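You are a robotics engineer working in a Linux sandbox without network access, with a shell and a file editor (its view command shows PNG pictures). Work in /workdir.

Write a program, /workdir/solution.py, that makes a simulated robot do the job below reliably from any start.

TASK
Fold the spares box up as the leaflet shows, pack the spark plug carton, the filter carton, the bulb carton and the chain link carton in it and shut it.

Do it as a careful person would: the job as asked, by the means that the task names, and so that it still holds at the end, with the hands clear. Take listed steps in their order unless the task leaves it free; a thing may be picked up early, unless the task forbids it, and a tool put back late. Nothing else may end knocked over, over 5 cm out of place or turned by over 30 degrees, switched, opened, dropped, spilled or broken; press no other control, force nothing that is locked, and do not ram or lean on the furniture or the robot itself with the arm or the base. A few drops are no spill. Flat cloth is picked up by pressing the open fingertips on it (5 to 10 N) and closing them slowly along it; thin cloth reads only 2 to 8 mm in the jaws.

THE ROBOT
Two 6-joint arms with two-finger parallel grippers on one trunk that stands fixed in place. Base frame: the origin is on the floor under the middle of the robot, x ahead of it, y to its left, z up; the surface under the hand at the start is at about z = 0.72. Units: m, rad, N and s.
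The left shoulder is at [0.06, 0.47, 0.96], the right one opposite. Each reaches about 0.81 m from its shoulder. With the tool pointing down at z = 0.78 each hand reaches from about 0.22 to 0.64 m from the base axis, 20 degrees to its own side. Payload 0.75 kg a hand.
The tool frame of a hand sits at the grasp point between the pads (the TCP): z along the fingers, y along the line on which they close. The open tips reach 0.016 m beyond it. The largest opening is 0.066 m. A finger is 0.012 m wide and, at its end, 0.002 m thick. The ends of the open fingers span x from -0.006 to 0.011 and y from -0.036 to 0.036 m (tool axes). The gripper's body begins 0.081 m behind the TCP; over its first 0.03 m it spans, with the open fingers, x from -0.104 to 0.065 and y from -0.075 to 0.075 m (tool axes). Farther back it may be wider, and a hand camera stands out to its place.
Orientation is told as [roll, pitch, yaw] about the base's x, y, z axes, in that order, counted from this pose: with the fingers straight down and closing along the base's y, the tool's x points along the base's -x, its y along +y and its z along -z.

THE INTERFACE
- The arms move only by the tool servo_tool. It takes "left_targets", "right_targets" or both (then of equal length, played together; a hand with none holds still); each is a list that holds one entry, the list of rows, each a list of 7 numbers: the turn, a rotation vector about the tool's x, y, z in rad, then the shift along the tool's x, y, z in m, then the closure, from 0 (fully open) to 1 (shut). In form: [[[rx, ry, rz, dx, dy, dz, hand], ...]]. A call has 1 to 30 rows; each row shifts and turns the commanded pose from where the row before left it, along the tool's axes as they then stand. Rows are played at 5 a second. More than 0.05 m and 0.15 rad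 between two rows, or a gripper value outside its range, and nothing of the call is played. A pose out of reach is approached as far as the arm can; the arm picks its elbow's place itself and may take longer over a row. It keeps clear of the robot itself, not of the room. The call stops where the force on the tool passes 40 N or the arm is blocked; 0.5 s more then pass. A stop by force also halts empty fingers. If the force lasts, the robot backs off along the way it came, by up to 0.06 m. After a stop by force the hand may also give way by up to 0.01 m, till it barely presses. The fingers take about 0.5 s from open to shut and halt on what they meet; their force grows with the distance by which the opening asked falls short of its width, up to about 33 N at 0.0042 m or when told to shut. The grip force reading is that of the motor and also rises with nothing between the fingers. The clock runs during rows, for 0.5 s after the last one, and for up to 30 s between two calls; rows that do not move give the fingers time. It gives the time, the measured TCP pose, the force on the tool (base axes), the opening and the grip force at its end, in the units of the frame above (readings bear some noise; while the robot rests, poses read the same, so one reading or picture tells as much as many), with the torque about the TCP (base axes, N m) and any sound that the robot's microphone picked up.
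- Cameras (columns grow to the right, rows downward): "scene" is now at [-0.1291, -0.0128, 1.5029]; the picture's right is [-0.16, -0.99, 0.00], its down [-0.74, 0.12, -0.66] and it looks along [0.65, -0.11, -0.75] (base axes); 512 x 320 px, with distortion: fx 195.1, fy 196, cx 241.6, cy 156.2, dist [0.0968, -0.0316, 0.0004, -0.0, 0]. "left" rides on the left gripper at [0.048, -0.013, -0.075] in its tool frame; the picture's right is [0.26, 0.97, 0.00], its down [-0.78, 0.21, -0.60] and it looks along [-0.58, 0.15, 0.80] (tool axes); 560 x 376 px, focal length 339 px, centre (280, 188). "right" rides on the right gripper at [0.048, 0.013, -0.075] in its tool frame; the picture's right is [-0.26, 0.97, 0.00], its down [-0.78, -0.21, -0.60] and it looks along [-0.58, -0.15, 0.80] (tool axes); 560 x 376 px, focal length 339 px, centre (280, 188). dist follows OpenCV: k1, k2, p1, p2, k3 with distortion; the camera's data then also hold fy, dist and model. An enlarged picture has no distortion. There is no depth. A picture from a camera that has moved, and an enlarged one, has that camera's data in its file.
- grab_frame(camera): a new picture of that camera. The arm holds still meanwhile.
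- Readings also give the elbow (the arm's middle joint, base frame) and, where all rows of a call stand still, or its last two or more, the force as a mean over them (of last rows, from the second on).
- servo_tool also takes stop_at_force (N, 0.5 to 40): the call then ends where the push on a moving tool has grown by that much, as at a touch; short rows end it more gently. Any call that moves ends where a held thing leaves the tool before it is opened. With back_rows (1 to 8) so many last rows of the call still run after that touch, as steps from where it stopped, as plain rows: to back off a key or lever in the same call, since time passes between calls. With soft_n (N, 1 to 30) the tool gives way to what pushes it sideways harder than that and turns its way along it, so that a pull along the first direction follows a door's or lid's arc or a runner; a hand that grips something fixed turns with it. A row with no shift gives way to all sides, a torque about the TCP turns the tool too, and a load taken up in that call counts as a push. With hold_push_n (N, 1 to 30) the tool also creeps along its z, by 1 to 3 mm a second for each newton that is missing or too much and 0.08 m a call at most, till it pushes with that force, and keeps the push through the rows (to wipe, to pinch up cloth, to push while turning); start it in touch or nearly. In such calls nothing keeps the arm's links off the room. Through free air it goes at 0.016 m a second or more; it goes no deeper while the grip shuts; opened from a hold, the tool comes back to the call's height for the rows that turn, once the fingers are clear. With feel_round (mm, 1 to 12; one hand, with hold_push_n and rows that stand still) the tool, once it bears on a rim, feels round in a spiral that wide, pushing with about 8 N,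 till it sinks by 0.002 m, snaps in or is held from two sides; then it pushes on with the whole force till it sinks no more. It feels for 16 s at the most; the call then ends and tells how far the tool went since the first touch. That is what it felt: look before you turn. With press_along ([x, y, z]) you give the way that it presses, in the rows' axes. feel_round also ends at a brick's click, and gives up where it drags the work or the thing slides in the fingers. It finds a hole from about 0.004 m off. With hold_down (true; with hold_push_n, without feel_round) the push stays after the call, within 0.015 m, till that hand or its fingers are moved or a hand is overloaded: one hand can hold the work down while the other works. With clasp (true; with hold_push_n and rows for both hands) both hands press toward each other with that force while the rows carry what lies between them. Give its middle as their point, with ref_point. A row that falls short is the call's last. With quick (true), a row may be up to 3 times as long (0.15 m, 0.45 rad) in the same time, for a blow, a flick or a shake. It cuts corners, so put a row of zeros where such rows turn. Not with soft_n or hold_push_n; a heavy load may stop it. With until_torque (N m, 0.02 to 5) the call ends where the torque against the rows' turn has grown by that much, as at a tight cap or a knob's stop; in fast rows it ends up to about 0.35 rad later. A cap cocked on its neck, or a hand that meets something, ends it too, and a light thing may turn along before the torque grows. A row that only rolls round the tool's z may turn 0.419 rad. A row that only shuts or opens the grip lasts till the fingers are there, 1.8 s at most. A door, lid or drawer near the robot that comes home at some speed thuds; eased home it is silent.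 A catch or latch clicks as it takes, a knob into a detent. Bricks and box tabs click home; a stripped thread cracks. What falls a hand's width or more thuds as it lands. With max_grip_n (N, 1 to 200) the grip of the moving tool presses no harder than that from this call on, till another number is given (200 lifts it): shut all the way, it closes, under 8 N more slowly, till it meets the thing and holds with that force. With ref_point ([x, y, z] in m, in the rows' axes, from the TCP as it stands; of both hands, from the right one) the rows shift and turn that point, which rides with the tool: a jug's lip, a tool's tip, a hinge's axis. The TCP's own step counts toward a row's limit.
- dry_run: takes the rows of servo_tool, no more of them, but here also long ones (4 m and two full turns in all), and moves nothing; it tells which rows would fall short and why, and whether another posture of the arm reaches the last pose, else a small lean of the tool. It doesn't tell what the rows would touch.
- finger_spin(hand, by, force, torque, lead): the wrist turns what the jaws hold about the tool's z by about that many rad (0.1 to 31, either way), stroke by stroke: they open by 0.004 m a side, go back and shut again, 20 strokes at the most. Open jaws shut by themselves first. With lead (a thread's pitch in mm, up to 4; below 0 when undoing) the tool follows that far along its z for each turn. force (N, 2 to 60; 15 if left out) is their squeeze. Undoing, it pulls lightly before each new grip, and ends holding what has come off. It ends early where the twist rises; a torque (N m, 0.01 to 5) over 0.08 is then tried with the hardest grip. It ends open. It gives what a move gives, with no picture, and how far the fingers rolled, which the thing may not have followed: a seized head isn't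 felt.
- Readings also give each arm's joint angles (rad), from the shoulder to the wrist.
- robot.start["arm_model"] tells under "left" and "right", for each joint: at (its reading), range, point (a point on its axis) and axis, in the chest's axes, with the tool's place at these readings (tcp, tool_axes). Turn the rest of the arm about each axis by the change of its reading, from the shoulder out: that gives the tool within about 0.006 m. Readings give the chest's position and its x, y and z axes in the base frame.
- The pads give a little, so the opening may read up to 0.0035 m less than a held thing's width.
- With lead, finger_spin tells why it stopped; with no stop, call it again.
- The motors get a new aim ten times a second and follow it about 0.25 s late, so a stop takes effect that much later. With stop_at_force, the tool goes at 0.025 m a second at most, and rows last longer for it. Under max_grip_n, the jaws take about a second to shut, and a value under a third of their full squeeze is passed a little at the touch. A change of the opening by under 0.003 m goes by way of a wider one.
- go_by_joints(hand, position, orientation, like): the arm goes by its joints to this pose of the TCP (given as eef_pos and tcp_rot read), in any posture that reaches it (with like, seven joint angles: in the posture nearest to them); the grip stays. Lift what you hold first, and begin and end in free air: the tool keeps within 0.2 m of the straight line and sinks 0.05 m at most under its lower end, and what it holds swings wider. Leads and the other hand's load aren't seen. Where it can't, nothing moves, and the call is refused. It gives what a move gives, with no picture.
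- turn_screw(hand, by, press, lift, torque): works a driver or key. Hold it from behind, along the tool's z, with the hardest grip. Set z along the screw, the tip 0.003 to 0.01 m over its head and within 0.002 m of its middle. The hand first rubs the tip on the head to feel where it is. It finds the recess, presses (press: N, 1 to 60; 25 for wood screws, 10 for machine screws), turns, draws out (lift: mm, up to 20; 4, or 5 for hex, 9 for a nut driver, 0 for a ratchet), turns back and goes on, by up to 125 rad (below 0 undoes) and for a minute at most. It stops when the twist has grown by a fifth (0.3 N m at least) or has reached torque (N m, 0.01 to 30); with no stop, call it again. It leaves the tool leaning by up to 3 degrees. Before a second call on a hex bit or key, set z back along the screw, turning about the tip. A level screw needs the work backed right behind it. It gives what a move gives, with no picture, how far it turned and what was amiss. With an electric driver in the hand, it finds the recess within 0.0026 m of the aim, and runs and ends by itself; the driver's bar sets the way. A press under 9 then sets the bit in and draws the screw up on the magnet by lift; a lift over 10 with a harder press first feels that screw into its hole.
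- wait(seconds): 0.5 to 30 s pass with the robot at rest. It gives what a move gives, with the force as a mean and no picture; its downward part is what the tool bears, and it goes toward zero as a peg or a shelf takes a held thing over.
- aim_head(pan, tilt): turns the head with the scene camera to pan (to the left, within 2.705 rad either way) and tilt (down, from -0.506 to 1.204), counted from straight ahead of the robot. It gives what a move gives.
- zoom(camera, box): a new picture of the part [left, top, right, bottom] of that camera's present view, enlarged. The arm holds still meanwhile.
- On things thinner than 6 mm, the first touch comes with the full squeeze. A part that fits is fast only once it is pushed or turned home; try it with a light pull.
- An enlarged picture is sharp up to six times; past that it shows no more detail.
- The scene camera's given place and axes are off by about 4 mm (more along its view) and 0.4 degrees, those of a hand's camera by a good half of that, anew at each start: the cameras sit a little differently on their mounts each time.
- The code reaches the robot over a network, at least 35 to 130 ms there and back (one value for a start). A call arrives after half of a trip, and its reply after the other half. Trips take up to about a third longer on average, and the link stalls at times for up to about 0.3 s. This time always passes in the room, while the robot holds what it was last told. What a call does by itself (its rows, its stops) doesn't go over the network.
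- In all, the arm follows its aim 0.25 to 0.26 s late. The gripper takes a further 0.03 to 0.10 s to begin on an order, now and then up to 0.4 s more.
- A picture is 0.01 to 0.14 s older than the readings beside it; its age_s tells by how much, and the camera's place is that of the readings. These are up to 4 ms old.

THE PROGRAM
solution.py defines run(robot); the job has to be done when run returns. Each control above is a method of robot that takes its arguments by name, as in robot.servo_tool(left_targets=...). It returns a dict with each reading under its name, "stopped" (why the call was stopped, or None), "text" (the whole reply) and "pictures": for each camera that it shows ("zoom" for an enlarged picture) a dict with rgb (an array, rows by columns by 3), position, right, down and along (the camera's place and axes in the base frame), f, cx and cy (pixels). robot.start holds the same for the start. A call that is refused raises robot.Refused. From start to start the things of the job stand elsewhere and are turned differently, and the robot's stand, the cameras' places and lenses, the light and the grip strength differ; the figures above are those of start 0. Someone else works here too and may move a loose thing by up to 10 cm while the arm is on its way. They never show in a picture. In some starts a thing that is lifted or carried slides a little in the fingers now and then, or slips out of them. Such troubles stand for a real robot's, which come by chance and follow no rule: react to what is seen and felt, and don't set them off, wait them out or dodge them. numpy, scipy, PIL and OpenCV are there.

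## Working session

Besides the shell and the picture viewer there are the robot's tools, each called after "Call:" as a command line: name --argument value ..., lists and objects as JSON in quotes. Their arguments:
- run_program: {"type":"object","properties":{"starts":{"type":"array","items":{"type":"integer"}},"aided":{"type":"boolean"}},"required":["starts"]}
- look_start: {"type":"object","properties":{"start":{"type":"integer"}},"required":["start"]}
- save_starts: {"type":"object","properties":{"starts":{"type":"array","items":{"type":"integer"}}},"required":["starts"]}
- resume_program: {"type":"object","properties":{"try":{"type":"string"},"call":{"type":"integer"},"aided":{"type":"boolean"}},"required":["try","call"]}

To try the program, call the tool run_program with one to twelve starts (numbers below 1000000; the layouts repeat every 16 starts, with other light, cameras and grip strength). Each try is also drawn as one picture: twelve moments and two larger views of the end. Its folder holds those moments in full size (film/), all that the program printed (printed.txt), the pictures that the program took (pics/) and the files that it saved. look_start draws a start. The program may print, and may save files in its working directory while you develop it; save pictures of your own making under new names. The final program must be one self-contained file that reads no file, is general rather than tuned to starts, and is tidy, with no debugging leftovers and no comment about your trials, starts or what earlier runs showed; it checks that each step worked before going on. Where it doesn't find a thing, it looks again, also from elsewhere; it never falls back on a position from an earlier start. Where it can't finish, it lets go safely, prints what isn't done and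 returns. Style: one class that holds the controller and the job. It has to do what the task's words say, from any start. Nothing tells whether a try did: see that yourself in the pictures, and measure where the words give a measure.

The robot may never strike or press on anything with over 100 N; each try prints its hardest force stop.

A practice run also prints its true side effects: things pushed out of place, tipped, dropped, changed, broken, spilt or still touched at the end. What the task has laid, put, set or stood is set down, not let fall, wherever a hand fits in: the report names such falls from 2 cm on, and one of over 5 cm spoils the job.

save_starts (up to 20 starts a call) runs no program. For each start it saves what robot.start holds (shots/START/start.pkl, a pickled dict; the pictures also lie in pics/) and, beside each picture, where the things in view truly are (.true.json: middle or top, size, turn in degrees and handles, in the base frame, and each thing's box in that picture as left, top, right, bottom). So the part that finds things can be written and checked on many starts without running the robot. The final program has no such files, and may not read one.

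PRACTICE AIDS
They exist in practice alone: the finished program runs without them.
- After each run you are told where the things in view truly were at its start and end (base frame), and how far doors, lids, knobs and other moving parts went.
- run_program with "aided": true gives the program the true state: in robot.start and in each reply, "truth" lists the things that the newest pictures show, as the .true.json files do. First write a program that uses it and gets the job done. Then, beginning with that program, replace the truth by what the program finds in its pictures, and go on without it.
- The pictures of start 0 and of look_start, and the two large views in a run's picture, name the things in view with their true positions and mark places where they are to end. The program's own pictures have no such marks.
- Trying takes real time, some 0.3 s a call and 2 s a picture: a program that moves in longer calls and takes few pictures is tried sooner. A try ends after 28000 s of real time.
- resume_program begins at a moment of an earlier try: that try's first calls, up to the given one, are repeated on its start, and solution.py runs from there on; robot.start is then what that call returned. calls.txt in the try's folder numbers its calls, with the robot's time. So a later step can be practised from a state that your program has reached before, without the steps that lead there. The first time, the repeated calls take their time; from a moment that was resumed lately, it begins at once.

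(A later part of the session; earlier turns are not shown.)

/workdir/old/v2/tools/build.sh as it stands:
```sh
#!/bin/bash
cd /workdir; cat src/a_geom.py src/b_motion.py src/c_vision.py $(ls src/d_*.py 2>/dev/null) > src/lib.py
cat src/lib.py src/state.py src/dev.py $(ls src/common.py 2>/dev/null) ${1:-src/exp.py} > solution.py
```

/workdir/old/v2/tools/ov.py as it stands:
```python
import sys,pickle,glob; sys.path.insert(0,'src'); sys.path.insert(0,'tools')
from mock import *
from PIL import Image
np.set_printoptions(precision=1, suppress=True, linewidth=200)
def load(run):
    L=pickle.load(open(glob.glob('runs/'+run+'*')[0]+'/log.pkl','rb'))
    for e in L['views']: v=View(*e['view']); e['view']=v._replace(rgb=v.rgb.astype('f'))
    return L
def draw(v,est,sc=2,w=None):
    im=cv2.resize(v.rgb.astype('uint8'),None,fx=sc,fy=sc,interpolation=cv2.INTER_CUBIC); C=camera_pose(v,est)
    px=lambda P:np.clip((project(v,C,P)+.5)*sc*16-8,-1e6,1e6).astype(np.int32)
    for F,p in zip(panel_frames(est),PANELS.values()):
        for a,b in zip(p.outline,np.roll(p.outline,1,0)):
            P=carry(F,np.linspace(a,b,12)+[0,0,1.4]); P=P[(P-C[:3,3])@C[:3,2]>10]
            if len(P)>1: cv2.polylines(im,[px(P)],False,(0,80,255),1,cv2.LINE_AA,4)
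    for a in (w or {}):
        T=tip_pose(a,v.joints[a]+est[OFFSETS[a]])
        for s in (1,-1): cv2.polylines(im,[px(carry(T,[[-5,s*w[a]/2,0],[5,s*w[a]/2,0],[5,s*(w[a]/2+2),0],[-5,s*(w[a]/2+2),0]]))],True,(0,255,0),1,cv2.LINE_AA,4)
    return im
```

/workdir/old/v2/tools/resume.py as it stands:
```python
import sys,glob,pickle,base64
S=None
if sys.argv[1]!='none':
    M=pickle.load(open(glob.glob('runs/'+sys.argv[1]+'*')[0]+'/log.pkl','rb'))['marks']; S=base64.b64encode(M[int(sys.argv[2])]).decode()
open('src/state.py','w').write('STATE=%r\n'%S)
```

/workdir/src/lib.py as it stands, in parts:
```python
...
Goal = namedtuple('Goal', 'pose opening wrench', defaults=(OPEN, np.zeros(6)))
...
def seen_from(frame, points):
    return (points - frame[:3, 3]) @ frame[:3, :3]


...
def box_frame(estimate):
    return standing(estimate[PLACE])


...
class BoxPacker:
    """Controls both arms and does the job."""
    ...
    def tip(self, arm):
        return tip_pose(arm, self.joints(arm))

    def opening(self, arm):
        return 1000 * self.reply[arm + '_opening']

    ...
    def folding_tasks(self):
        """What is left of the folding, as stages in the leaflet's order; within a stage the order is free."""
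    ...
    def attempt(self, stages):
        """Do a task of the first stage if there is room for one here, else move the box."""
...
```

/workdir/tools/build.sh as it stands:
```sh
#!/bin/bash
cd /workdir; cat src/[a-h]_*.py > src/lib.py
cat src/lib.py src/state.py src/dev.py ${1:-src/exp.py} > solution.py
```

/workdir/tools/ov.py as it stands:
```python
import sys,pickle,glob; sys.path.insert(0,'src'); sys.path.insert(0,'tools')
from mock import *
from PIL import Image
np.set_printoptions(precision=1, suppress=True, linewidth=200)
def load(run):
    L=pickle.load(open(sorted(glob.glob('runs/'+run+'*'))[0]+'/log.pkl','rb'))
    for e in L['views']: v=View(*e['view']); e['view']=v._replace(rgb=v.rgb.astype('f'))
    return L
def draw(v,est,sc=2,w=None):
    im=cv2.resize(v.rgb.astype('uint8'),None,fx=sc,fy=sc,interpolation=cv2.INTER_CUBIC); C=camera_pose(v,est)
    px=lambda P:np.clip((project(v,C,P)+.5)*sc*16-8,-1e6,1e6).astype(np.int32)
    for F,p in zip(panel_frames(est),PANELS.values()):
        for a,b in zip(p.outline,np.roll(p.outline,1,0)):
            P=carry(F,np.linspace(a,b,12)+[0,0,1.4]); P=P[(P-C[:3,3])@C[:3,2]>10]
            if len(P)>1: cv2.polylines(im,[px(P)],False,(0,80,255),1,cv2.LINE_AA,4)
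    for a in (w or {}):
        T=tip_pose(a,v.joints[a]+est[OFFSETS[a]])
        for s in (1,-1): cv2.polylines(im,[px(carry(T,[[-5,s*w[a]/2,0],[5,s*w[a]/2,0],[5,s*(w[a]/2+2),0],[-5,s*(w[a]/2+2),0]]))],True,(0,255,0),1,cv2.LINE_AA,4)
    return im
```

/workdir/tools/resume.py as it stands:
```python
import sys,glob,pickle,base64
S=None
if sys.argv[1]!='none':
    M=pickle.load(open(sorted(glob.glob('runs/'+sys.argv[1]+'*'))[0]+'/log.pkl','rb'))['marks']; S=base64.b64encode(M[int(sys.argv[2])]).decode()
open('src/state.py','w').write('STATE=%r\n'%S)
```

Call:
run_program --starts '[15,4]' --aided true

```text
start 15: the program ran to its end; ended at 1348 s after 490 calls; force stops 0; side effects: none; picture: runs/051_start15/film.png
truly, at the start (base frame, m): spares box middle [0.487, -0.185, 0.721], turned 144.0 degrees; spark plug carton middle [0.494, 0.061, 0.731], turned -153.0 degrees; spares box inside top [0.486, -0.187, 0.723], turned 144.0 degrees; filter carton middle [0.563, 0.143, 0.731], turned 45.0 degrees; bulb carton middle [0.716, 0.28, 0.73], turned 124.0 degrees; chain link carton middle [0.64, 0.278, 0.729], turned 122.0 degrees; spares box right side middle [0.398, -0.12, 0.721], turned to 0.0 degrees (shut 90.0, open 0.0); spares box right back ear middle [0.342, -0.197, 0.721], turned to 0.0 degrees (shut 90.0, open 0.0); spares box right front ear middle [0.456, -0.042, 0.721], turned to -0.0 degrees (shut 90.0, open 0.0); spares box right lid wing middle [0.294, -0.279, 0.721], turned to 0.0 degrees (shut 90.0, open 0.0); spares box back wall middle [0.43, -0.263, 0.721], turned to -0.0 degrees (shut 90.0, open 0.0); spares box front wall middle [0.544, -0.108, 0.721], turned to -0.0 degrees (shut 90.0, open 0.0); spares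 box wall top middle [0.56, -0.086, 0.721], turned to -0.0 degrees (shut 90.0, open 0.0); spares box lid middle [0.376, -0.335, 0.721], turned to -0.0 degrees (shut 90.0, open 0.0); spares box inner wall middle [0.576, -0.065, 0.721], turned to -0.0 degrees (shut 90.0, open 0.0); spares box left side middle [0.576, -0.251, 0.721], turned to 0.0 degrees (shut 90.0, open 0.0)
truly, at the end (base frame, m): spares box middle [0.467, -0.162, 0.721], turned 93.0 degrees; spark plug carton middle [0.511, 0.14, 0.731], turned 139.0 degrees; spares box inside top [0.465, -0.162, 0.723], turned 93.0 degrees; filter carton middle [0.567, 0.148, 0.731], turned 47.0 degrees; bulb carton middle [0.716, 0.28, 0.73], turned 124.0 degrees; chain link carton middle [0.64, 0.278, 0.729], turned 122.0 degrees; spares box inner wall middle [0.571, -0.157, 0.782], turned to 5.6 degrees (shut 90.0, open 0.0); spares box wall top middle [0.575, -0.157, 0.755], turned to 55.5 degrees (shut 90.0, open 0.0); spares box left front ear middle [0.541, -0.22, 0.75], turned to 82.6 degrees (shut 90.0, open 0.0); spares box right front ear middle [0.534, -0.097, 0.75], turned to 85.6 degrees (shut 90.0, open 0.0); spares box front wall middle [0.557, -0.158, 0.737], turned to 38.4 degrees (shut 90.0, open 0.0); spares box left side middle [0.471, -0.252, 0.745], turned to 81.3 degrees (shut 90.0, open 0.0); spares box right side middle [0.463, -0.072, 0.745], turned to 81.4 degrees (shut 90.0, open 0.0); spares box left back ear middle [0.399, -0.229, 0.749], turned to 84.5 degrees (shut 90.0, open 0.0); spares box right back ear middle [0.393, -0.102, 0.749], turned to 85.2 degrees (shut 90.0, open 0.0); spares box back wall middle [0.371, -0.166, 0.721], turned to 0.0 degrees (shut 90.0, open 0.0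)
truly, parts that move: spares box right side turns from 90 (shut) to 0 (open) degrees: 0 at the start, -0.4 to 136 on the way, 81.4 at the end; spares box right back ear turns from 90 (shut) to 0 (open) degrees: 0 at the start, -3.7 to 144.7 on the way, 85.2 at the end; spares box right front ear turns from 90 (shut) to 0 (open) degrees: -0 at the start, -1.2 to 144 on the way, 85.6 at the end; spares box right lid wing turns from 90 (shut) to 0 (open) degrees: 0 at the start, 0 to 0.5 on the way, 0.3 at the end; spares box back wall turns from 90 (shut) to 0 (open) degrees: -0 at the start, -1.5 to 0.5 on the way, 0 at the end; spares box front wall turns from 90 (shut) to 0 (open) degrees: -0 at the start, -0 to 91.2 on the way, 38.4 at the end; spares box wall top turns from 90 (shut) to 0 (open) degrees: -0 at the start, -0 to 95 on the way, 55.5 at the end; spares box lid turns from 90 (shut) to 0 (open) degrees: -0 at the start, -0.3 to 0.5 on the way, -0 at the end
33 t69 cal [ 487.  -183.2  143.7] [ 0.   1.8 -0.3] [0.12, 0.2, 0.31, 0.22, 0.18, 0.18, 0.24, 0.36, 0.21, 0.23, 1.15, 0.1]
163 t468 FAILED fold the inner wall over [1.9, 3.1]
174 t495 FAILED fold the inner wall over [1.9, 12.7]
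185 t518 FAILED fold the inner wall over [1.9, 12.0]
205 t579 FAILED fold the inner wall over [1.9, 14.4]
216 t602 FAILED fold the inner wall over [1.9, 15.4]
227 t626 FAILED fold the inner wall over [1.9, 15.1]
246 t677 FAILED fold the inner wall over [1.9, 14.9]
258 t701 FAILED fold the inner wall over [1.9, 2.2]
289 t791 FAILED fold the inner wall over [1.9, 17.3]
300 t820 FAILED fold the inner wall over [1.9, 16.1]
354 t976 FAILED fold the inner wall over [1.9, 2.2]
384 t1065 FAILED fold the inner wall over [1.9, 17.0]
395 t1095 FAILED fold the inner wall over [1.9, 15.1]
406 t1118 FAILED fold the inner wall over [1.9, 15.1]
427 t1178 FAILED fold the inner wall over [1.9, 2.2]
457 t1268 FAILED fold the inner wall over [1.9, 16.8]
468 t1298 FAILED fold the inner wall over [1.9, 16.3]
479 t1320 FAILED fold the inner wall over [1.9, 15.1]
490 t1348 Traceback (most recent call last):
  File "solution.py", line 1405, in run
    try: experiment(x)
         ~~~~~~~~~~^^^
  File "solution.py", line 1409, in experiment
    x.survey(); x.fold_box(); x.pack(); x.PEEK=['shut the lid']; x.shut()
                ~~~~~~~~~~^^
  File "solution.py", line 1209, in fold_box
    raise Trouble(f'could not {stages[0][0].name}')
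<run_path>.Trouble: could not fold the inner wall over

start 4: the program ran to its end; ended at 1418 s after 498 calls; force stops 1, the hardest at 55 N; side effects: none; picture: runs/051_start4/film.png
truly, at the start (base frame, m): spares box middle [0.362, -0.111, 0.721], turned 105.0 degrees; spark plug carton middle [0.506, 0.091, 0.731], turned -42.0 degrees; spares box inside top [0.36, -0.111, 0.723], turned 105.0 degrees; filter carton middle [0.537, 0.165, 0.731], turned 7.0 degrees; bulb carton middle [0.634, 0.23, 0.73], turned 145.0 degrees; chain link carton middle [0.716, 0.31, 0.729], turned 42.0 degrees; spares box back wall middle [0.269, -0.135, 0.721], turned to -0.0 degrees (shut 90.0, open 0.0); spares box right side middle [0.334, -0.004, 0.721], turned to 0.0 degrees (shut 90.0, open 0.0); spares box front wall middle [0.455, -0.087, 0.721], turned to -0.0 degrees (shut 90.0, open 0.0); spares box right back ear middle [0.242, -0.028, 0.721], turned to 0.0 degrees (shut 90.0, open 0.0); spares box left side middle [0.39, -0.218, 0.721], turned to -0.0 degrees (shut 90.0, open 0.0); spares box wall top middle [0.481, -0.08, 0.721], turned to -0.0 degrees (shut 90.0, open 0.0); spares box left back ear middle [0.298, -0.242, 0.721], turned to 0.0 degrees (shut 90.0, open 0.0); spares box right front ear middle [0.428, 0.021, 0.721], turned to -0.0 degrees (shut 90.0, open 0.0); spares box lid middle [0.182, -0.158, 0.721], turned to -0.0 degrees (shut 90.0, open 0.0); spares box inner wall middle [0.507, -0.073, 0.721], turned to -0.0 degrees (shut 90.0, open 0.0)
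truly, at the end (base frame, m): spares box middle [0.412, -0.218, 0.722], turned 85.0 degrees; spark plug carton middle [0.523, 0.115, 0.731], turned -49.0 degrees; spares box inside top [0.41, -0.217, 0.723], turned 85.0 degrees; filter carton middle [0.539, 0.167, 0.731], turned 6.0 degrees; bulb carton middle [0.634, 0.23, 0.73], turned 145.0 degrees; chain link carton middle [0.716, 0.31, 0.729], turned 42.0 degrees; spares box inner wall middle [0.517, -0.227, 0.781], turned to 2.4 degrees (shut 90.0, open 0.0); spares box left front ear middle [0.478, -0.285, 0.75], turned to 83.8 degrees (shut 90.0, open 0.0); spares box wall top middle [0.521, -0.227, 0.754], turned to 58.2 degrees (shut 90.0, open 0.0); spares box left side middle [0.404, -0.307, 0.745], turned to 81.3 degrees (shut 90.0, open 0.0); spares box front wall middle [0.502, -0.225, 0.736], turned to 37.2 degrees (shut 90.0, open 0.0); spares box right front ear middle [0.486, -0.162, 0.75], turned to 88.6 degrees (shut 90.0, open 0.0); spares box left back ear middle [0.334, -0.275, 0.749], turned to 81.5 degrees (shut 90.0, open 0.0); spares box right side middle [0.419, -0.128, 0.745], turned to 81.0 degrees (shut 90.0, open 0.0); spares box right back ear middle [0.347, -0.148, 0.749], turned to 84.3 degrees (shut 90.0, open 0.0); spares box back wall middle [0.316, -0.209, 0.722], turned to -0.1 degrees (shut 90.0, open 0.0)
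truly, parts that move: spares box back wall turns from 90 (shut) to 0 (open) degrees: -0 at the start, -1.3 to 0.5 on the way, -0.1 at the end; spares box right side turns from 90 (shut) to 0 (open) degrees: 0 at the start, -0.1 to 135.5 on the way, 81 at the end; spares box front wall turns from 90 (shut) to 0 (open) degrees: -0 at the start, -0 to 90.7 on the way, 37.2 at the end; spares box right back ear turns from 90 (shut) to 0 (open) degrees: 0 at the start, -3.5 to 142.8 on the way, 84.3 at the end; spares box left side turns from 90 (shut) to 0 (open) degrees: -0 at the start, -0.3 to 136 on the way, 81.3 at the end; spares box wall top turns from 90 (shut) to 0 (open) degrees: -0 at the start, -0 to 101.1 on the way, 58.2 at the end; spares box left back ear turns from 90 (shut) to 0 (open) degrees: 0 at the start, -2.9 to 141.2 on the way, 81.5 at the end; spares box right front ear turns from 90 (shut) to 0 (open) degrees: -0 at the start, -1.2 to 149.3 on the way, 88.6 at the end
37 t88 cal [ 359.4 -108.2  105.3] [-2.6  2.8  0.3] [0.11, 0.28, 0.41, 0.39, 0.33, 0.2, 0.3, 0.4, 0.18, 0.26, 0.23, 0.11]
44 t104 FAILED raise a side [36.7]
161 t475 FAILED fold the inner wall over [2.2, 32.0]
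173 t504 FAILED fold the inner wall over [2.2, 19.1]
195 t570 FAILED fold the inner wall over [2.2, 16.6]
206 t593 FAILED fold the inner wall over [2.2, 2.5]
238 t693 FAILED fold the inner wall over [2.2, 16.6]
249 t716 FAILED fold the inner wall over [2.2, 2.5]
279 t804 FAILED fold the inner wall over [2.2, 19.4]
290 t833 FAILED fold the inner wall over [2.2, 19.4]
301 t856 FAILED fold the inner wall over [2.2, 18.0]
321 t913 FAILED fold the inner wall over [2.2, 17.6]
332 t937 FAILED fold the inner wall over [2.2, 17.3]
343 t961 FAILED fold the inner wall over [2.2, 18.4]
395 t1125 FAILED fold the inner wall over [2.2, 18.0]
406 t1148 FAILED fold the inner wall over [2.2, 20.2]
428 t1214 FAILED fold the inner wall over [2.2, 2.5]
453 t1295 FAILED fold the inner wall over [2.2, 12.2]
484 t1392 FAILED fold the inner wall over [2.2, 18.4]
495 t1416 FAILED fold the inner wall over [2.2, 18.7]
498 t1418 Traceback (most recent call last):
  File "solution.py", line 1405, in run
    try: experiment(x)
         ~~~~~~~~~~^^^
  File "solution.py", line 1409, in experiment
    x.survey(); x.fold_box(); x.pack(); x.PEEK=['shut the lid']; x.shut()
                ~~~~~~~~~~^^
  File "solution.py", line 1209, in fold_box
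    raise Trouble(f'could not {stages[0][0].name}')
<run_path>.Trouble: could not fold the inner wall over
```

```bash
cd /workdir; head -24 runs/051_start15/log.txt; head -26 runs/051_start4/log.txt
```

```text
33 t69 cal [ 487.  -183.2  143.7] [ 0.   1.8 -0.3] [0.12, 0.2, 0.31, 0.22, 0.18, 0.18, 0.24, 0.36, 0.21, 0.23, 1.15, 0.1]
35 t69     bulb err [-1.5 -0.2  0. ] 8 [45. 28. 20.] in box [  91.6 -509.3    0. ]
44 t90 raise a side [37.4] [ 484.  -181.2  143.7] moved [-3.  2.  0.] 
53 t108 raise a side [41.3] [ 484.  -181.2  144.7] moved [0. 0. 1.] s-23
62 t129 move [65.8] [ 400.  -222.2  147.7] moved [20.   7.8  3. ] 
71 t161 fold up a side [2.2] [ 412.  -219.2  147.7] moved [12.  3.  0.] s-81
79 t184 move [1.9] [ 438.  -195.2  138.7] moved [ 4.  -1.2  0. ] 
88 t202 raise a side [41.3] [ 441.  -199.2  136.7] moved [ 3. -4. -2.] s+22
96 t232 fold up a side [3.1] [ 445.  -196.2  136.7] moved [4. 3. 0.] s+80
105 t271 fold in an ear [] [ 451.  -205.2  138.7] moved [ 6. -9.  2.] s-70 fe-83
109 t284    STOP stopped in row 22 (right hand): the held thing left the tool; the commanded pose is now the measured one
110 t285    STOP stopped in row 1 (right hand): the held thing left the tool; the commanded pose is now the measured one
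111 t286    STOP stopped in row 1 (right hand): the held thing left the tool; the commanded pose is now the measured one
117 t306 fold in an ear [] [ 455.  -208.2  133.7] moved [ 4. -3. -5.] s-75 be-86
126 t338 fold in an ear [] [ 453.  -203.2  134.7] moved [-2.  5.  1.] fe+86
134 t369 fold in an ear [] [ 447.  -201.2  134.7] moved [-6.  2.  0.] be+86
143 t401 move [1.9] [ 383.  -267.2   -0.3] moved [ 3.  -1.2  0. ] 
154 t440 raise the front wall [1.9] [ 378.  -264.2   -3.3] moved [-5.  3. -3.] fro47
163 t468 FAILED fold the inner wall over [1.9, 3.1]
166 t472 fold the inner wall over [1.9, 3.1] [ 387.  -235.2   -6.3] moved [ 9. 29. -3.] fro51 rim32 inn5 s-80
174 t495 FAILED fold the inner wall over [1.9, 12.7]
177 t497 fold the inner wall over [1.9, 12.7] [ 396.  -195.2   -6.3] moved [ 9. 40.  0.] fro44 rim46
185 t518 FAILED fold the inner wall over [1.9, 12.0]
188 t520 fold the inner wall over [1.9, 12.0] [ 406.  -154.2   -5.3] moved [10. 41.  1.] rim49
37 t88 cal [ 359.4 -108.2  105.3] [-2.6  2.8  0.3] [0.11, 0.28, 0.41, 0.39, 0.33, 0.2, 0.3, 0.4, 0.18, 0.26, 0.23, 0.11]
39 t88     filter err [-3.4  1.5  0. ] -1 [60. 32. 22.] in box [ 222.2 -238.9    0. ]
39 t88     spark plug err [-4.3  0.1  0. ] 2 [85. 24. 22.] in box [ 158.  -188.2    0. ]
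39 t88     bulb err [-6.6  0.2  0. ] 7 [45. 28. 20.] in box [ 258.9 -346.2    0. ]
39 t88     chain link err [-4.6  1.3  0. ] -1 [40. 30. 18.] in box [ 314.8 -448.6    0. ]
44 t104 FAILED raise a side [36.7]
47 t108 raise a side [36.7] [ 356.4 -100.2  105.3] moved [-3.  8.  0.] 
56 t126 raise a side [41.4] [358.4 -97.2 106.3] moved [2. 3. 1.] s-22
64 t155 fold up a side [4.7] [360.4 -95.2 106.3] moved [2. 2. 0.] s-81
72 t180 move [2.2] [ 433.4 -177.2  133.3] moved [-0.6 -1.2  0. ] 
81 t199 raise a side [38.9] [ 436.4 -180.2  132.3] moved [ 3. -3. -1.] 
90 t218 raise a side [41.4] [ 437.4 -184.2  130.3] moved [ 1. -4. -2.] s+21
98 t248 fold up a side [4.0] [ 443.4 -183.2  129.3] moved [ 6.  1. -1.] s+80
108 t289 fold in an ear [] [ 446.4 -188.2  130.3] moved [ 3. -5.  1.] s-74 fe-85
116 t319 fold in an ear [] [ 446.4 -182.2  130.3] moved [0. 6. 0.] fe+89
124 t350 fold in an ear [] [ 450.4 -189.2  127.3] moved [ 4. -7. -3.] be-84
132 t379 fold in an ear [] [ 444.4 -186.2  127.3] moved [-6.  3.  0.] be+85
141 t410 move [2.2] [ 378.4 -250.2    1.3] moved [-1.6 -2.2  0. ] 
152 t449 raise the front wall [2.2] [ 370.4 -246.2   -3.7] moved [-8.  4. -5.] fro46
160 t472    STOP stopped in row 7 (right hand): the force on the tool passed its limit at 55 N (the readings are from after the stop); the commanded pose is now the measured one
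161 t475 FAILED fold the inner wall over [2.2, 32.0]
165 t480 fold the inner wall over [2.2, 32.0] [ 376.4 -185.2   -5.7] moved [ 6. 61. -2.] fro50 rim48 s-81
173 t504 FAILED fold the inner wall over [2.2, 19.1]
176 t506 fold the inner wall over [2.2, 19.1] [ 384.4 -140.2   -5.7] moved [ 8. 45.  0.] fro39 rim52
185 t538 move [2.2] [ 343.4 -227.2   -5.7] moved [-0.6  2.8  0. ] 
195 t570 FAILED fold the inner wall over [2.2, 16.6]
```

```bash
cd /workdir && grep -n "def front_roll" -A48 src/common.py | head -120
```

```text
106:def front_roll(x,a0,top=66):
107-    F=crease('front',0); r=32; L=[48,6.9,r]
108-    def H(a,w,dr=0,up=0,P=0): u,z,t=chain([48,6.9,r+dr],a); return C(F,u,z+up,t-90,w,0,P)
109-    def Tp(a,l,w,f,P=6,du=0): u,z,t=chain(L,a); return C(F,u+1.4*sin(t)+du,z-1.4*cos(t),l,w,f*w/2,P)
110-    h=(top+2)/2; come=[H((a0,0,0),44,30,30),H((a0,0,0),44,22),H((a0,0,0),44)]; shut=[H((a0,0,0),0)]
111-    roll=[H(a,0,0,0,3) for a in ((70,5,5),(86,12,12),(88,24,24),(88,h,h))]
112-    push=[Tp((88,h+1,h+1),top,10,1,5,-1),Tp((88,h+3,h+3),top-10,24,1,6,-2),Tp((88,h+6,h+6),top-25,28,1,7,-3),Tp((88,44,44),15,24,1,7,-4),Tp((88,46,46),-12,18,1,7,-5)]
113-    swap=[Tp((88,46,46),-12,9,1,7,-5),Tp((88,46,46),-12,0,1,7,-5),Tp((88,46,46),14,0,1,7,-5)]+[Tp((88,46,46),14,w,-1,7,-6) for w in (8,16,24,32,40,48,56)]
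114-    down=[Tp((88,52,52),6,56,-1,7,-7),Tp((88,58,58),0,48,-1,7,-7),Tp((89,64,64),0,36,-1,7,-7)]
115-    pinch=[Tp((90,a,a),0,w,-1,P,-7) for a,w,P in ((68,32,6),(72,28,5),(76,24,4),(80,20,3),(84,16,2),(87,12,1),(90,7,0))]
116-    off=[C(F,-10,19,0,30),C(F,-10,110,0,30)]
117-    start(x,come+roll+push+swap+down+pinch+off); do(x,come,speed=100); do(x,shut,rest=3); a=st(x)
118-    if real(x) and not 1<x.opening('right')<8: x.peek(a); raise Trouble('grip')
119-    for n,g in (('roll',roll),('push',push),('swap',swap),('down',down),('pinch',pinch)):
120-        do(x,g,speed=55,rest=1); x.peek(n+' '+st(x),F[:3,3]+[0,0,30],7)
121-    do(x,off); x.peek('front done',upd=True)
122-def hinged(name,a):
123-    p=PANELS[name]; R=about([p.outward[1],-p.outward[0],0],a); return pose(p.hinge-R@p.hinge,R)
124-def pitch(x,top,rest,hold=10):
125-    F=crease('front',0); M=lambda w,z: C(F,-3.5,z,0,w); P=lambda a,w=0,z=22: place(hinged('back',-a),[M(w,z)],0)[0]
126-    up=[P(a) for a in np.linspace(0,top,int(top/10)+2)]
127-    start(x,[M(40,110)]+up); do(x,[M(40,22)]); do(x,[M(0,22)],rest=3); a=st(x); do(x,up,speed=80); x.hold('right',hold); x.peek('pitched '+a+st(x),(0,70,30),4)
128-    do(x,up[::-1],speed=80); do(x,[M(40,22),M(40,22),M(40,110)]); x.peek('pitch done',(0,70,30),4,upd=True)
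129-def solve_all(arm, tips):
130-    axes = tips[..., :3, :3]
131-    wrist = tips[..., :3, 3] - axes @ (TIP + [0, 0, HAND]) - SHOULDER[arm]
132-    bend = np.arccos(np.clip(((wrist ** 2).sum(-1) - UPPER_ARM ** 2 - FOREARM ** 2) / (2 * UPPER_ARM * FOREARM), -1, 1))
133-    waist = np.arctan2(wrist[..., 1], wrist[..., 0])
134-    pitch = (np.arctan2(np.hypot(wrist[..., 0], wrist[..., 1]), wrist[..., 2]) + bend - np.arctan2(FOREARM * np.sin(bend), UPPER_ARM + FOREARM * np.cos(bend)))
135-    c, s, cp, sp = (f(a)[..., None] for a in (waist, pitch) for f in (np.cos, np.sin))
136-    out, y = c * axes[..., 0, :] + s * axes[..., 1, :], c * axes[..., 1, :] - s * axes[..., 0, :]
137-    x, z = cp * out - sp * axes[..., 2, :], sp * out + cp * axes[..., 2, :]
138-    return np.stack([waist, pitch - bend - UPPER_ARM_SKEW, bend + UPPER_ARM_SKEW, np.arctan2(y[..., 2], x[..., 2]), np.arccos(np.clip(z[..., 2], -1, 1)), np.arctan2(z[..., 1], -z[..., 0])], -1)
139-def edge(x,name,along,L,b,top=146,a1=0,d=12,l=-50,hold=12):
140-    F=crease(name,along); Fb=hinged('back',b)@F; r=L-d; g=90+l
141-    def Lw(a,w,dz=0,dd=0): return C(Fb,L*cos(a)+(d-dd)*sin(l),L*sin(a)-(d-dd)*cos(l)-1.4+dz,l,w,w/2)
142-    come=[Lw(0,36,90,35),Lw(0,36,-2,35),Lw(0,36,-10,6)]
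143-    shut=[Lw(a,d*np.tan(np.radians(g-a))+k) for a,k in ((0,14),(0,4),(g/2,3))]+[A(Fb,g,r,l,0)]
144-    roll=[A(F,a,r,a-90,0,0,3) for a in np.linspace(g+8,top,7)]
145-    push=[T(F,top,r,top-90,10,7),T(F,top+4,r,45,14,8),T(F,top+10,r,30,18,9),T(F,top+16,r,15,20,9),T(F,a1,r,-3,20,11)] if a1 else []
146-    rest=.62*(a1 or top)-4.3
147-    if a1: off=[T(F,150,r,0,30,3),T(F,135,r,0,30,0,6),T(F,115,r,0,40,0,14),T(F,90,r+15,0,50,0,14),T(F,90,r+90,0,50,0,14)]
148-    else: off=[A(F,a,r,a-90,0) for a in np.linspace(top,rest,4)[1:]]+[A(Fb,rest,r,rest-90,0),A(Fb,rest,r,rest-90,30),A(Fb,rest,r,rest-90,30),A(Fb,rest,r+70,rest-90,30)]
149-    if x is None: return come+shut+roll+push+off
150-    start(x,come+shut+roll+push+off); do(x,come,speed=100); do(x,shut,speed=40,rest=3); x.peek('edge grip '+st(x),Fb[:3,3])
151-    if real(x) and not 1<x.opening('right')<8: raise Trouble('grip')
152-    do(x,roll,speed=60)
153-    if a1: x.peek('rolled '+st(x),F[:3,3]); do(x,push,speed=55,rest=1)
154-    x.hold('right',hold); x.peek('held '+st(x),F[:3,3]); do(x,off,speed=70); x.peek('released',(0,120,20),3.5,upd=True)
--
209:def front_roll(x,a0,top=66):
210-    F=crease('front',0); r=32; L=[48,6.9,r]
211-    def H(a,w,dr=0,up=0,P=0): u,z,t=chain([48,6.9,r+dr],a); return C(F,u,z+up,t-90,w,0,P)
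212-    def Tp(a,l,w,f,P=6,du=0): u,z,t=chain(L,a); return C(F,u+1.4*sin(t)+du,z-1.4*cos(t),l,w,f*w/2,P)
213-    h=(top+2)/2; come=[H((a0,0,0),44,30,30),H((a0,0,0),44,22),H((a0,0,0),44)]; shut=[H((a0,0,0),0)]
214-    roll=[H(a,0,0,0,3) for a in ((70,5,5),(86,12,12),(88,24,24),(88,h,h))]
215-    push=[Tp((88,h+1,h+1),top,10,1,5,-1),Tp((88,h+3,h+3),top-10,24,1,6,-2),Tp((88,h+6,h+6),top-25,28,1,7,-3),Tp((88,44,44),15,24,1,7,-4),Tp((88,46,46),-12,18,1,7,-5)]
216-    swap=[Tp((88,46,46),-12,9,1,7,-5),Tp((88,46,46),-12,0,1,7,-5),Tp((88,46,46),14,0,1,7,-5)]+[Tp((88,46,46),14,w,-1,7,-6) for w in (8,16,24,32,40,48,56)]
217-    down=[Tp((88,52,52),6,56,-1,7,-7),Tp((88,58,58),0,48,-1,7,-7),Tp((89,64,64),0,36,-1,7,-7)]
218-    O=lambda w,z: C(F,-3,z,0,w,w/2)
219-    pinch=[O(28,27),O(28,11)]; pinch2=[C(F,-11,12,0,0)]*4; click=[C(F,-9,11,0,0),C(F,-9,10,7,0,0,5)]
220-    off=[C(F,-10,19,0,30),C(F,-10,110,0,30)]
221-    if x is None: return come+roll+push+swap+down+pinch+click+off
222-    start(x,come+roll+push+swap+down+pinch+off); do(x,come,speed=100); do(x,shut,rest=3); a=st(x)
223-    if real(x) and not 1<x.opening('right')<8: x.peek(a); raise Trouble('grip')
224-    for n,g in (('roll',roll),('push',push),('swap',swap),('pinch',down+pinch+pinch[-1:]+pinch2),('click',click)):
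225-        do(x,g,speed=55,rest=1); x.peek(n+' '+st(x),F[:3,3]+[0,0,30],7)
226-    do(x,off); x.peek('front done',upd=True)
227-def ear(x,s,e,hold=10,end=146,press=24,peeks=False):
228-    out=np.array([0,e,0.]); inn=np.array([-s,0,0.]); H=np.array([s*86.6,e*68.4,0]); I=np.eye(4)
229-    n=lambda p:-cos(p)*inn+sin(p)*out; d=lambda p: sin(p)*inn+cos(p)*out; An=H+44*d(end)-1.5*n(end)
230-    def g(p,w,z,F,t=4,k=0): v=-t*n(p)-k*d(p); return goal_at(I,An+[0,0,z],hand_axes(bearing(n(p)),bearing(v),np.linalg.norm(v)),w,-w/2,F)
231-    come=[g(44,66,110,0,4,20),g(44,66,14,0,4,20)]; down=[g(44,66,3.5,0,4,20),g(44,66,3.5,press,4,20)]
232-    sweep=[g(p,w,2+k/14,press,t,k) for p,w,t,k in ((60,66,4,20),(80,60,4,14),(100,48,5,8),(120,34,5,0),(136,20,4,0),(end+3,4,2,0))]
233-    off=[g(end-8,24,2,14),g(end-20,46,2,14),g(end-36,66,2,12),g(end-36,66,4,0),g(end-36,66,110,0)]
234-    if x is None: return come+sweep+off
235-    start(x,come+sweep+off); do(x,come); do(x,down,speed=50)
236-    if peeks:
237-        for q in sweep[:-1]: do(x,[q],speed=80); x.peek('sweep '+st(x),H)
238-    do(x,sweep[-1:] if peeks else sweep,speed=80,rest=1); x.hold('right',hold); x.peek('pinched '+st(x),H); do(x,off,speed=100); x.peek('ear done',upd=True)
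239:def front_roll(x,a0,P=14,r=20):
240-    F=crease('front',0)
241-    def H(a,w,dr=0,up=0,P=0): u,z,t=chain([48,6.9,r+dr],a); return C(F,u,z+up,t-90,w,0,P)
242-    def Tp(a,r,l,w,f,P=4,du=0): u,z,t=chain([48,6.9,r],a); return C(F,u+1.4*sin(t)+du,z-1.4*cos(t),l,w,f*w/2,P)
243-    come=[H((a0,0,0),44,42,30),H((a0,0,0),44,34),H((a0,0,0),44)]; shut=[H((a0,0,0),0)]
244-    roll=[H(a,0,0,0,p) for a,p in (((70,5,5),3),((87,12,12),4),((89,16,15),P),((90,28,20),P),((90,46,20),P))]
245-    push=[Tp((90,48,20),r,66,10,1,6),Tp((90,52,20),r,56,30,1,6,-1),Tp((90,58,20),r,41,38,1,6,-2),Tp((90,68,20),r,15,38,1,6,-3),Tp((90,74,20),r,-8,34,1,6,-3)]
246-    swap=[Tp((90,74,20),r,-8,14,1,6,-3),Tp((90,74,20),r,4,14,1,6,-3),Tp((90,76,20),r+14,16,14,-1,4,-4),Tp((90,76,20),r+14,16,56,-1,4,-5)]
247-    down=[Tp((89,84,20),r+14,8,56,-1,4,-6),Tp((89,92,24),r+14,0,50,-1,4,-6),Tp((89,95,33),r+14,0,38,-1,4,-6)]
248-    O=lambda w,z: C(F,-3,z,0,w,w/2)
249-    pinch=[O(34.5,26),O(31,24),O(27.5,22),O(27.5,4)]; pinch2=[C(F,-11,6,0,0)]*4; click=[C(F,-9,5,0,0),C(F,-9,4,8,0,0,5)]
250-    off=[C(F,-10,14,0,20),C(F,-24,16,0,66),C(F,-24,110,0,66)]
251-    if x is None: return come+roll+push+swap+down+pinch+click+off
252-    start(x,come+roll+push+swap+down+pinch+off); do(x,come,speed=100); do(x,shut,rest=3); a=st(x)
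253-    if real(x) and not 1<x.opening('right')<8: x.peek(a); raise Trouble('grip')
254-    for n,g in (('roll',roll),('push',push),('swap',swap),('pinch',down+pinch+pinch[-1:]+pinch2),('click',click)):
255-        do(x,g,speed=55,rest=1); x.peek(n+' '+st(x),F[:3,3]+[0,0,30],7)
256-    do(x,off); x.peek('front done',upd=True)
```

```bash
cd /workdir && python tools/resume.py 051_start15 154 && cat > src/exp.py <<'E'
def experiment(x):
    x.PEEK=['fold the inner wall over']; x.loud=True; x.attempt(x.folding_tasks()); print('\n'.join(x.lines))
E
tools/build.sh; python tools/mock.py 15 | tail -3; grep -v "^ *$" runs/048_start15/printed.txt | head -30; grep -v "^ *$" runs/047_start15/printed.txt | head -30
```

```text
layout 15 t 41 cpu 0
# 133 roll w 1.9 g 33 Fz 15 dz -2.6 | moved [0.2 5.4 1. ] tilt 0 fw=84 iw=9 lbe=88 lfe=90 ls=83 rbe=85 rfe=95 rs=81 wt=64
# 135 push w 34.1 g 0 Fz 6 dz 1.8 | moved [0.2 5.4 1. ] tilt 0 fw=90 iw=10 lbe=88 lfe=96 ls=87 rbe=85 rfe=96 rs=87 wt=79
# 137 swap w 56.4 g 0 Fz -1 dz -0.4 | moved [ 2.1 12.2  1. ] tilt 0 fw=85 iw=9 lbe=87 lfe=90 ls=89 rbe=84 rfe=89 rs=89 wt=91
# 139 pinch w 8.4 g 21 Fz 0 dz 3.4 | moved [3.7 8.2 0. ] tilt 0 fw=90 iw=108 lbe=87 lfe=90 ls=88 rbe=84 rfe=90 rs=88 wt=72
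# 141 click w 9.4 g 33 Fz 4 dz 4.7 | moved [2.4 5.5 0. ] tilt 0 fw=90 iw=102 lbe=87 lfe=90 ls=89 rbe=84 rfe=90 rs=89 wt=79
# 143 front done moved [1.5 5.9 0. ] tilt 0 fw=90 iw=100 lbe=87 lfe=90 ls=89 rbe=84 rfe=90 rs=89 wt=79
[ 560.8 -169.   721.8] w 0.0 g 26 Fz 15 dz 8.8 |
[ 642.7 -300.3  722. ] w 0.0 g 26 Fz 13 dz 9.0 |
# 133 roll w 1.9 g 33 Fz 15 dz -2.3 | moved [-1.1  4.9  1. ] tilt 0 fw=86 iw=10 lbe=88 lfe=92 ls=83 rbe=85 rfe=96 rs=81 wt=62
# 135 push w 33.4 g 0 Fz 7 dz 1.7 | moved [-1.2  7.1  1. ] tilt 0 fw=91 iw=10 lbe=88 lfe=98 ls=87 rbe=85 rfe=98 rs=87 wt=77
# 137 swap w 55.9 g 0 Fz -1 dz -0.3 | moved [ 0.7 13.9  1. ] tilt 0 fw=84 iw=10 lbe=87 lfe=89 ls=89 rbe=84 rfe=89 rs=89 wt=91
# 139 down w 38.2 g 0 Fz 6 dz 1.4 | moved [1.  7.2 1. ] tilt 0 fw=89 iw=29 lbe=87 lfe=90 ls=90 rbe=84 rfe=90 rs=90 wt=97
   STOP stopped in row 4 (right hand): the held thing left the tool; the commanded pose is now the measured one
# 142 pinch w 27.8 g 2 Fz 7 dz 13.5 | moved [0.6 6.3 0. ] tilt 0 fw=89 iw=52 lbe=87 lfe=90 ls=90 rbe=84 rfe=90 rs=90 wt=98
# 144 pinch2 w 15.6 g 32 Fz 3 dz 13.1 | moved [-0.8  8.  -1. ] tilt 1 bw=1 fw=89 iw=88 lbe=87 lfe=90 ls=88 rbe=84 rfe=90 rs=88 wt=79
# 146 click w 9.4 g 33 Fz 2 dz 14.1 | moved [-2.9  5.7  0. ] tilt 0 fw=90 iw=111 lbe=87 lfe=90 ls=88 rbe=84 rfe=90 rs=88 wt=69
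# 148 front done moved [ 1.8 18.9 -2. ] tilt 0 fw=52 iw=56 lbe=87 lfe=88 ls=82 rbe=84 rfe=83 rs=82 wt=54
[ 565.4 -166.4  728.1] w 0.0 g 26 Fz 3 dz 15.1 |
[ 647.1 -299.6  728.8] w 0.0 g 26 Fz 3 dz 15.8 |
```

Call:
resume_program --try "051_start15" --call 154 --aided true

```text
start 15: the program ran to its end; ended at 485 s after 23 calls; force stops 0; side effects: none; picture: runs/052_start15/film.png
truly, at the start (base frame, m): spares box middle [0.487, -0.185, 0.721], turned 144.0 degrees; spark plug carton middle [0.494, 0.061, 0.731], turned -153.0 degrees; spares box inside top [0.486, -0.187, 0.723], turned 144.0 degrees; filter carton middle [0.563, 0.143, 0.731], turned 45.0 degrees; bulb carton middle [0.716, 0.28, 0.73], turned 124.0 degrees; chain link carton middle [0.64, 0.278, 0.729], turned 122.0 degrees; spares box right side middle [0.398, -0.12, 0.721], turned to 0.0 degrees (shut 90.0, open 0.0); spares box right back ear middle [0.342, -0.197, 0.721], turned to 0.0 degrees (shut 90.0, open 0.0); spares box right front ear middle [0.456, -0.042, 0.721], turned to -0.0 degrees (shut 90.0, open 0.0); spares box right lid wing middle [0.294, -0.279, 0.721], turned to 0.0 degrees (shut 90.0, open 0.0); spares box back wall middle [0.43, -0.263, 0.721], turned to -0.0 degrees (shut 90.0, open 0.0); spares box front wall middle [0.544, -0.108, 0.721], turned to -0.0 degrees (shut 90.0, open 0.0); spares box wall top middle [0.56, -0.086, 0.721], turned to -0.0 degrees (shut 90.0, open 0.0); spares box lid middle [0.376, -0.335, 0.721], turned to -0.0 degrees (shut 90.0, open 0.0); spares box inner wall middle [0.576, -0.065, 0.721], turned to -0.0 degrees (shut 90.0, open 0.0); spares box left side middle [0.576, -0.251, 0.721], turned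 to 0.0 degrees (shut 90.0, open 0.0)
truly, at the end (base frame, m): spares box middle [0.382, -0.257, 0.721], turned -4.0 degrees; spark plug carton middle [0.495, 0.064, 0.731], turned -156.0 degrees; spares box inside top [0.382, -0.255, 0.723], turned -4.0 degrees; filter carton middle [0.563, 0.143, 0.731], turned 45.0 degrees; bulb carton middle [0.716, 0.28, 0.73], turned 124.0 degrees; chain link carton middle [0.64, 0.278, 0.729], turned 122.0 degrees; spares box wall top middle [0.377, -0.325, 0.77], turned to 79.2 degrees (shut 90.0, open 0.0); spares box front wall middle [0.377, -0.329, 0.746], turned to 89.5 degrees (shut 90.0, open 0.0); spares box inner wall middle [0.378, -0.322, 0.747], turned to 99.8 degrees (shut 90.0, open 0.0); spares box left side middle [0.295, -0.251, 0.746], turned to 88.8 degrees (shut 90.0, open 0.0); spares box right side middle [0.469, -0.263, 0.746], turned to 88.8 degrees (shut 90.0, open 0.0); spares box left back ear middle [0.327, -0.183, 0.746], turned to 85.1 degrees (shut 90.0, open 0.0); spares box right back ear middle [0.447, -0.191, 0.746], turned to 85.1 degrees (shut 90.0, open 0.0); spares box back wall middle [0.389, -0.162, 0.722], turned to 0.0 degrees (shut 90.0, open 0.0); spares box lid middle [0.395, -0.071, 0.722], turned to -0.0 degrees (shut 90.0, open 0.0); spares box left lid wing middle [0.296, -0.061, 0.722], turned to 0.3 degrees (shut 90.0, open 0.0)
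truly, parts that move: spares box right side turns from 90 (shut) to 0 (open) degrees: 0 at the start, -0.4 to 136 on the way, 88.8 at the end; spares box right back ear turns from 90 (shut) to 0 (open) degrees: 0 at the start, -3.7 to 144.7 on the way, 85.1 at the end; spares box right front ear turns from 90 (shut) to 0 (open) degrees: -0 at the start, -1.2 to 144 on the way, 89.6 at the end; spares box right lid wing turns from 90 (shut) to 0 (open) degrees: 0 at the start, 0 to 0.5 on the way, 0.5 at the end; spares box back wall turns from 90 (shut) to 0 (open) degrees: -0 at the start, -1.2 to 0.2 on the way, 0 at the end; spares box front wall turns from 90 (shut) to 0 (open) degrees: -0 at the start, -0 to 91.4 on the way, 89.5 at the end; spares box wall top turns from 90 (shut) to 0 (open) degrees: -0 at the start, -0 to 96.7 on the way, 79.2 at the end; spares box lid turns from 90 (shut) to 0 (open) degrees: -0 at the start, -0.3 to 0.5 on the way, -0 at the end
156 t447     r err [1.2 0.1 0.2] rot [-0.2 -0.3  0.3] F [ 5.  -1.3 -2.9] w 43.9 g 0
157 t449     r err [ 0.  -1.9 -0.2] rot [-0.1 -0.1 -0.1] F [ 1.3 -0.4  2.2] w 43.9 g 0
158 t449    peek fro47 rim1 inn1 s+81 fe+84 be+86 s-75 fe-82 be-86 w 43.9
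159 t451     r err [-2.2 -1.1 -1.9] rot [0.1 0.4 0.1] F [-0.6 -2.4  1.8] w 1.9 g 32
160 t451    peek fro45 rim2 inn2 s+81 fe+84 be+86 s-75 fe-82 be-86 w 1.9
161 t455     r err [ 0.3  3.4 -2.1] rot [ 1.2 -0.4  0.5] F [-4.4 -3.8 15.2] w 1.9 g 33
162 t455    peek fro89 rim56 inn11 s+82 fe+96 be+86 s-79 fe-102 be-86 w 1.9
163 t459     r err [ 1.2 -0.2  5.4] rot [ 0.  -0.5  0.6] F [ 1.9  0.4 10.4] w 34.6 g 0
164 t459    peek fro91 rim53 inn28 s+83 fe+99 be+86 s-82 fe-99 be-86 w 34.6
165 t462     r err [-0.4  3.1  0. ] rot [0.2 0.1 0.6] F [ 4.3  4.4 -0.1] w 55.4 g 1
166 t462    peek fro86 rim74 inn25 s+86 fe+90 be+86 s-86 fe-90 be-86 w 55.4
167 t464    STOP stopped in row 10 (right hand): the held thing left the tool; the commanded pose is now the measured one
168 t467     r err [3.5 2.6 6.8] rot [ 0.6 -0.7  0.1] F [ 2.2  1.9 -0.2] w 8.4 g 24
169 t467    peek fro90 rim72 inn108 bac-1 s+88 fe+90 be+85 s-88 fe-90 be-85 w 8.4
170 t468    SOUND ['heard: click, click']
170 t468     r err [3.2 2.8 7.5] rot [ 0.5 -0.5 -0.6] F [-6.4 -4.  17.8] w 9.4 g 27
171 t468    peek fro90 rim80 inn101 s+89 fe+90 be+85 s-89 fe-90 be-85 w 9.4
172 t480     r err [0.5 1.5 2.1] rot [ 0.2 -0.3 -0.3] F [-0.3 -0.1 -3.4] w 66.0 g 0
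173 t480    peek fro90 rim79 inn100 s+89 fe+90 be+85 s-89 fe-90 be-85 w 66.0
174 t484     r err [-1.4  1.4  2.7] rot [ 0.3 -0.2  0.1] F [ 0.5  1.5 -3.4] w 66.0 g 0
177 t485 fold the inner wall over [1.9, 8.4] [ 382.  -255.2   -4.3] moved [ 4.  9. -1.] fro90 rim79 inn100 s+89 fe+90 s-89 fe-90
```

```bash
cd /workdir && cat > tools/calls.py <<'E'
"""calls.py RUN FROM TO"""
import sys; sys.path.insert(0,'tools')
from ov import *
L=pickle.load(open(sorted(glob.glob('runs/'+sys.argv[1]+'*'))[0]+'/log.pkl','rb'))
for c in L['calls']:
    if int(sys.argv[2])<=c['n']<=int(sys.argv[3]):
        ks=[k for k in L['marks'] if k<c['n']]; est=pickle.loads(L['marks'][max(ks)])[0]['estimate'] if ks else L['views'][0]['est']
        class R: start=c['r']
        b=BoxPacker(R); b.estimate=est; B=box_frame(est)
        for a in c['arms']:
            T=b.tip(a); g=Goal(*c['goal'][a]); print(c['n'],'t%.1f'%c['r']['t'],a[0],'tip',seen_from(B,T[:3,3]),'err',B[:3,:3].T@(T-g.pose)[:3,3],'F',B[:3,:3].T@c['r'][a+'_ft_force'],'M',np.round(B[:3,:3].T@c['r'][a+'_moment']*10,1),'w %.1f/%.0f g %.0f'%(b.opening(a),g.opening,c['r'][a+'_gripper_force']),(c['r']['stopped'] or '')[:60])
E
python tools/calls.py 051_start15 157 163; echo; python tools/calls.py 052 157 170; echo; python tools/calls.py 051_start4 155 161; ls runs/051_start4/film runs/051_start15/film
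```

```text
157 t449.1 r tip [  -0.3 -123.3   56.5] err [-0.3 -1.5 -0.5] F [ 2.  -1.5  2.8] M [-0.1  0.5  0.4] w 43.9/44 g 0 
158 t451.1 r tip [  -1.5 -122.4   55.3] err [-1.5 -0.6 -1.7] F [0.8 0.3 3.2] M [-0.6 -0.4 -0.1] w 1.9/0 g 33 
159 t455.4 r tip [  0.9 -45.2  60.7] err [ 0.9  3.1 -1.6] F [-4.6 -3.5 14.6] M [-1.7  1.2 -1.2] w 1.9/0 g 33 
160 t459.4 r tip [  1.3 -22.6  59.3] err [1.3 2.5 5.6] F [1.6 1.6 9.1] M [-2.6  1.8  0. ] w 34.3/34 g 0 
161 t461.6 r tip [ -1.2 -53.2  53.8] err [-1.2 -0.3 -2.8] F [ 5.   4.7 -3.4] M [-0.   0.3 -1.2] w 56.4/56 g 0 
162 t465.5 r tip [  3.4 -52.1  15.4] err [3.4 8.5 8. ] F [ 2.6  5.1 10.2] M [ 2.9 12.1 -2.3] w 3.1/0 g 33 
163 t467.9 r tip [ -0.6 -60.6 116.9] err [-0.6 -0.  -0.5] F [-1.   0.4 -3.4] M [-0.1 -0.9 -0.2] w 23.3/23 g 0 

157 t448.8 r tip [   0.  -123.7   56.8] err [ 0.  -1.9 -0.2] F [ 1.3 -0.4  2.2] M [0.1 1.  0.5] w 43.9/44 g 0 
159 t450.9 r tip [  -2.2 -122.9   55.1] err [-2.2 -1.1 -1.9] F [-0.6 -2.4  1.8] M [ 0.4 -1.4 -0.8] w 1.9/0 g 32 
161 t455.3 r tip [  0.3 -44.9  60.2] err [ 0.3  3.4 -2.1] F [-4.4 -3.8 15.2] M [-1.6  2.3 -2.8] w 1.9/0 g 33 
163 t459.3 r tip [  1.2 -25.3  59.1] err [ 1.2 -0.2  5.4] F [ 1.9  0.4 10.4] M [-3.4  2.5  0.1] w 34.6/34 g 0 
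165 t461.5 r tip [ -0.4 -49.8  56.7] err [-0.4  3.1  0. ] F [ 4.3  4.4 -0.1] M [ 0.8  0.6 -1.5] w 55.4/56 g 1 
167 t464.0 r tip [  2.1 -54.1  23.2] err [ 2.1  6.5 15.8] F [ 2.3  0.6 -0.9] M [ 1.4 -1.   0.2] w 28.6/0 g 2 stopped in row 10 (right hand): the held thing left the tool
168 t466.7 r tip [  3.5 -58.   14.2] err [3.5 2.6 6.8] F [ 2.2  1.9 -0.2] M [-1.3 -0.4 -0.4] w 8.4/0 g 24 
170 t468.1 r tip [  3.2 -59.8  12.9] err [3.2 2.8 7.5] F [-6.4 -4.  17.8] M [ 6.3 -1.9 -1.1] w 9.4/0 g 27 

155 t457.8 r tip [  -1.2 -125.2   57.5] err [-1.2 -2.3  1.6] F [ 1.4 -1.8  3.4] M [0.7 0.8 0.2] w 44.6/44 g 0 
156 t459.7 r tip [  -1.4 -125.1   56.4] err [-1.4 -2.1  0.5] F [ 1.2 -1.5  2.1] M [ 1.5 -1.5  0. ] w 2.2/0 g 21 
157 t464.1 r tip [  0.6 -47.7  60.1] err [ 0.6  0.6 -2.3] F [-4.5 -5.2 12.4] M [-1.7  0.8  0.6] w 2.2/0 g 22 
158 t468.6 r tip [  1.2 -24.1  57.8] err [1.2 0.9 4.1] F [3.5 2.6 4. ] M [-1.3  1.2 -0.1] w 33.8/34 g 0 
159 t470.7 r tip [ -1.  -51.7  58.2] err [-1.   1.1  1.5] F [3.9 4.9 0.1] M [ 0.6  0.6 -1.1] w 55.8/56 g 0 
160 t472.5 r tip [  1.  -48.9  48.6] err [ 1.  11.7 41.2] F [0.6 0.5 2.7] M [ 0.5  0.7 -0.4] w 32.0/0 g 2 stopped in row 7 (right hand): the force on the tool passed 
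161 t475.3 r tip [  0.1 -51.1 156.6] err [-0.6 -2.2 -2. ] F [-0.8 -1.6 -4.5] M [ 0.4 -0.3  0.3] w 52.2/52 g 0 
runs/051_start15/film:
00_0s.png
01_31s.png
02_76s.png
03_114s.png
04_184s.png
05_284s.png
06_455s.png
07_643s.png
08_841s.png
09_990s.png
10_1158s.png
11_1348s.png

runs/051_start4/film:
00_0s.png
01_37s.png
02_79s.png
03_123s.png
04_190s.png
05_284s.png
06_469s.png
07_659s.png
08_872s.png
09_1038s.png
10_1212s.png
11_1418s.png
```

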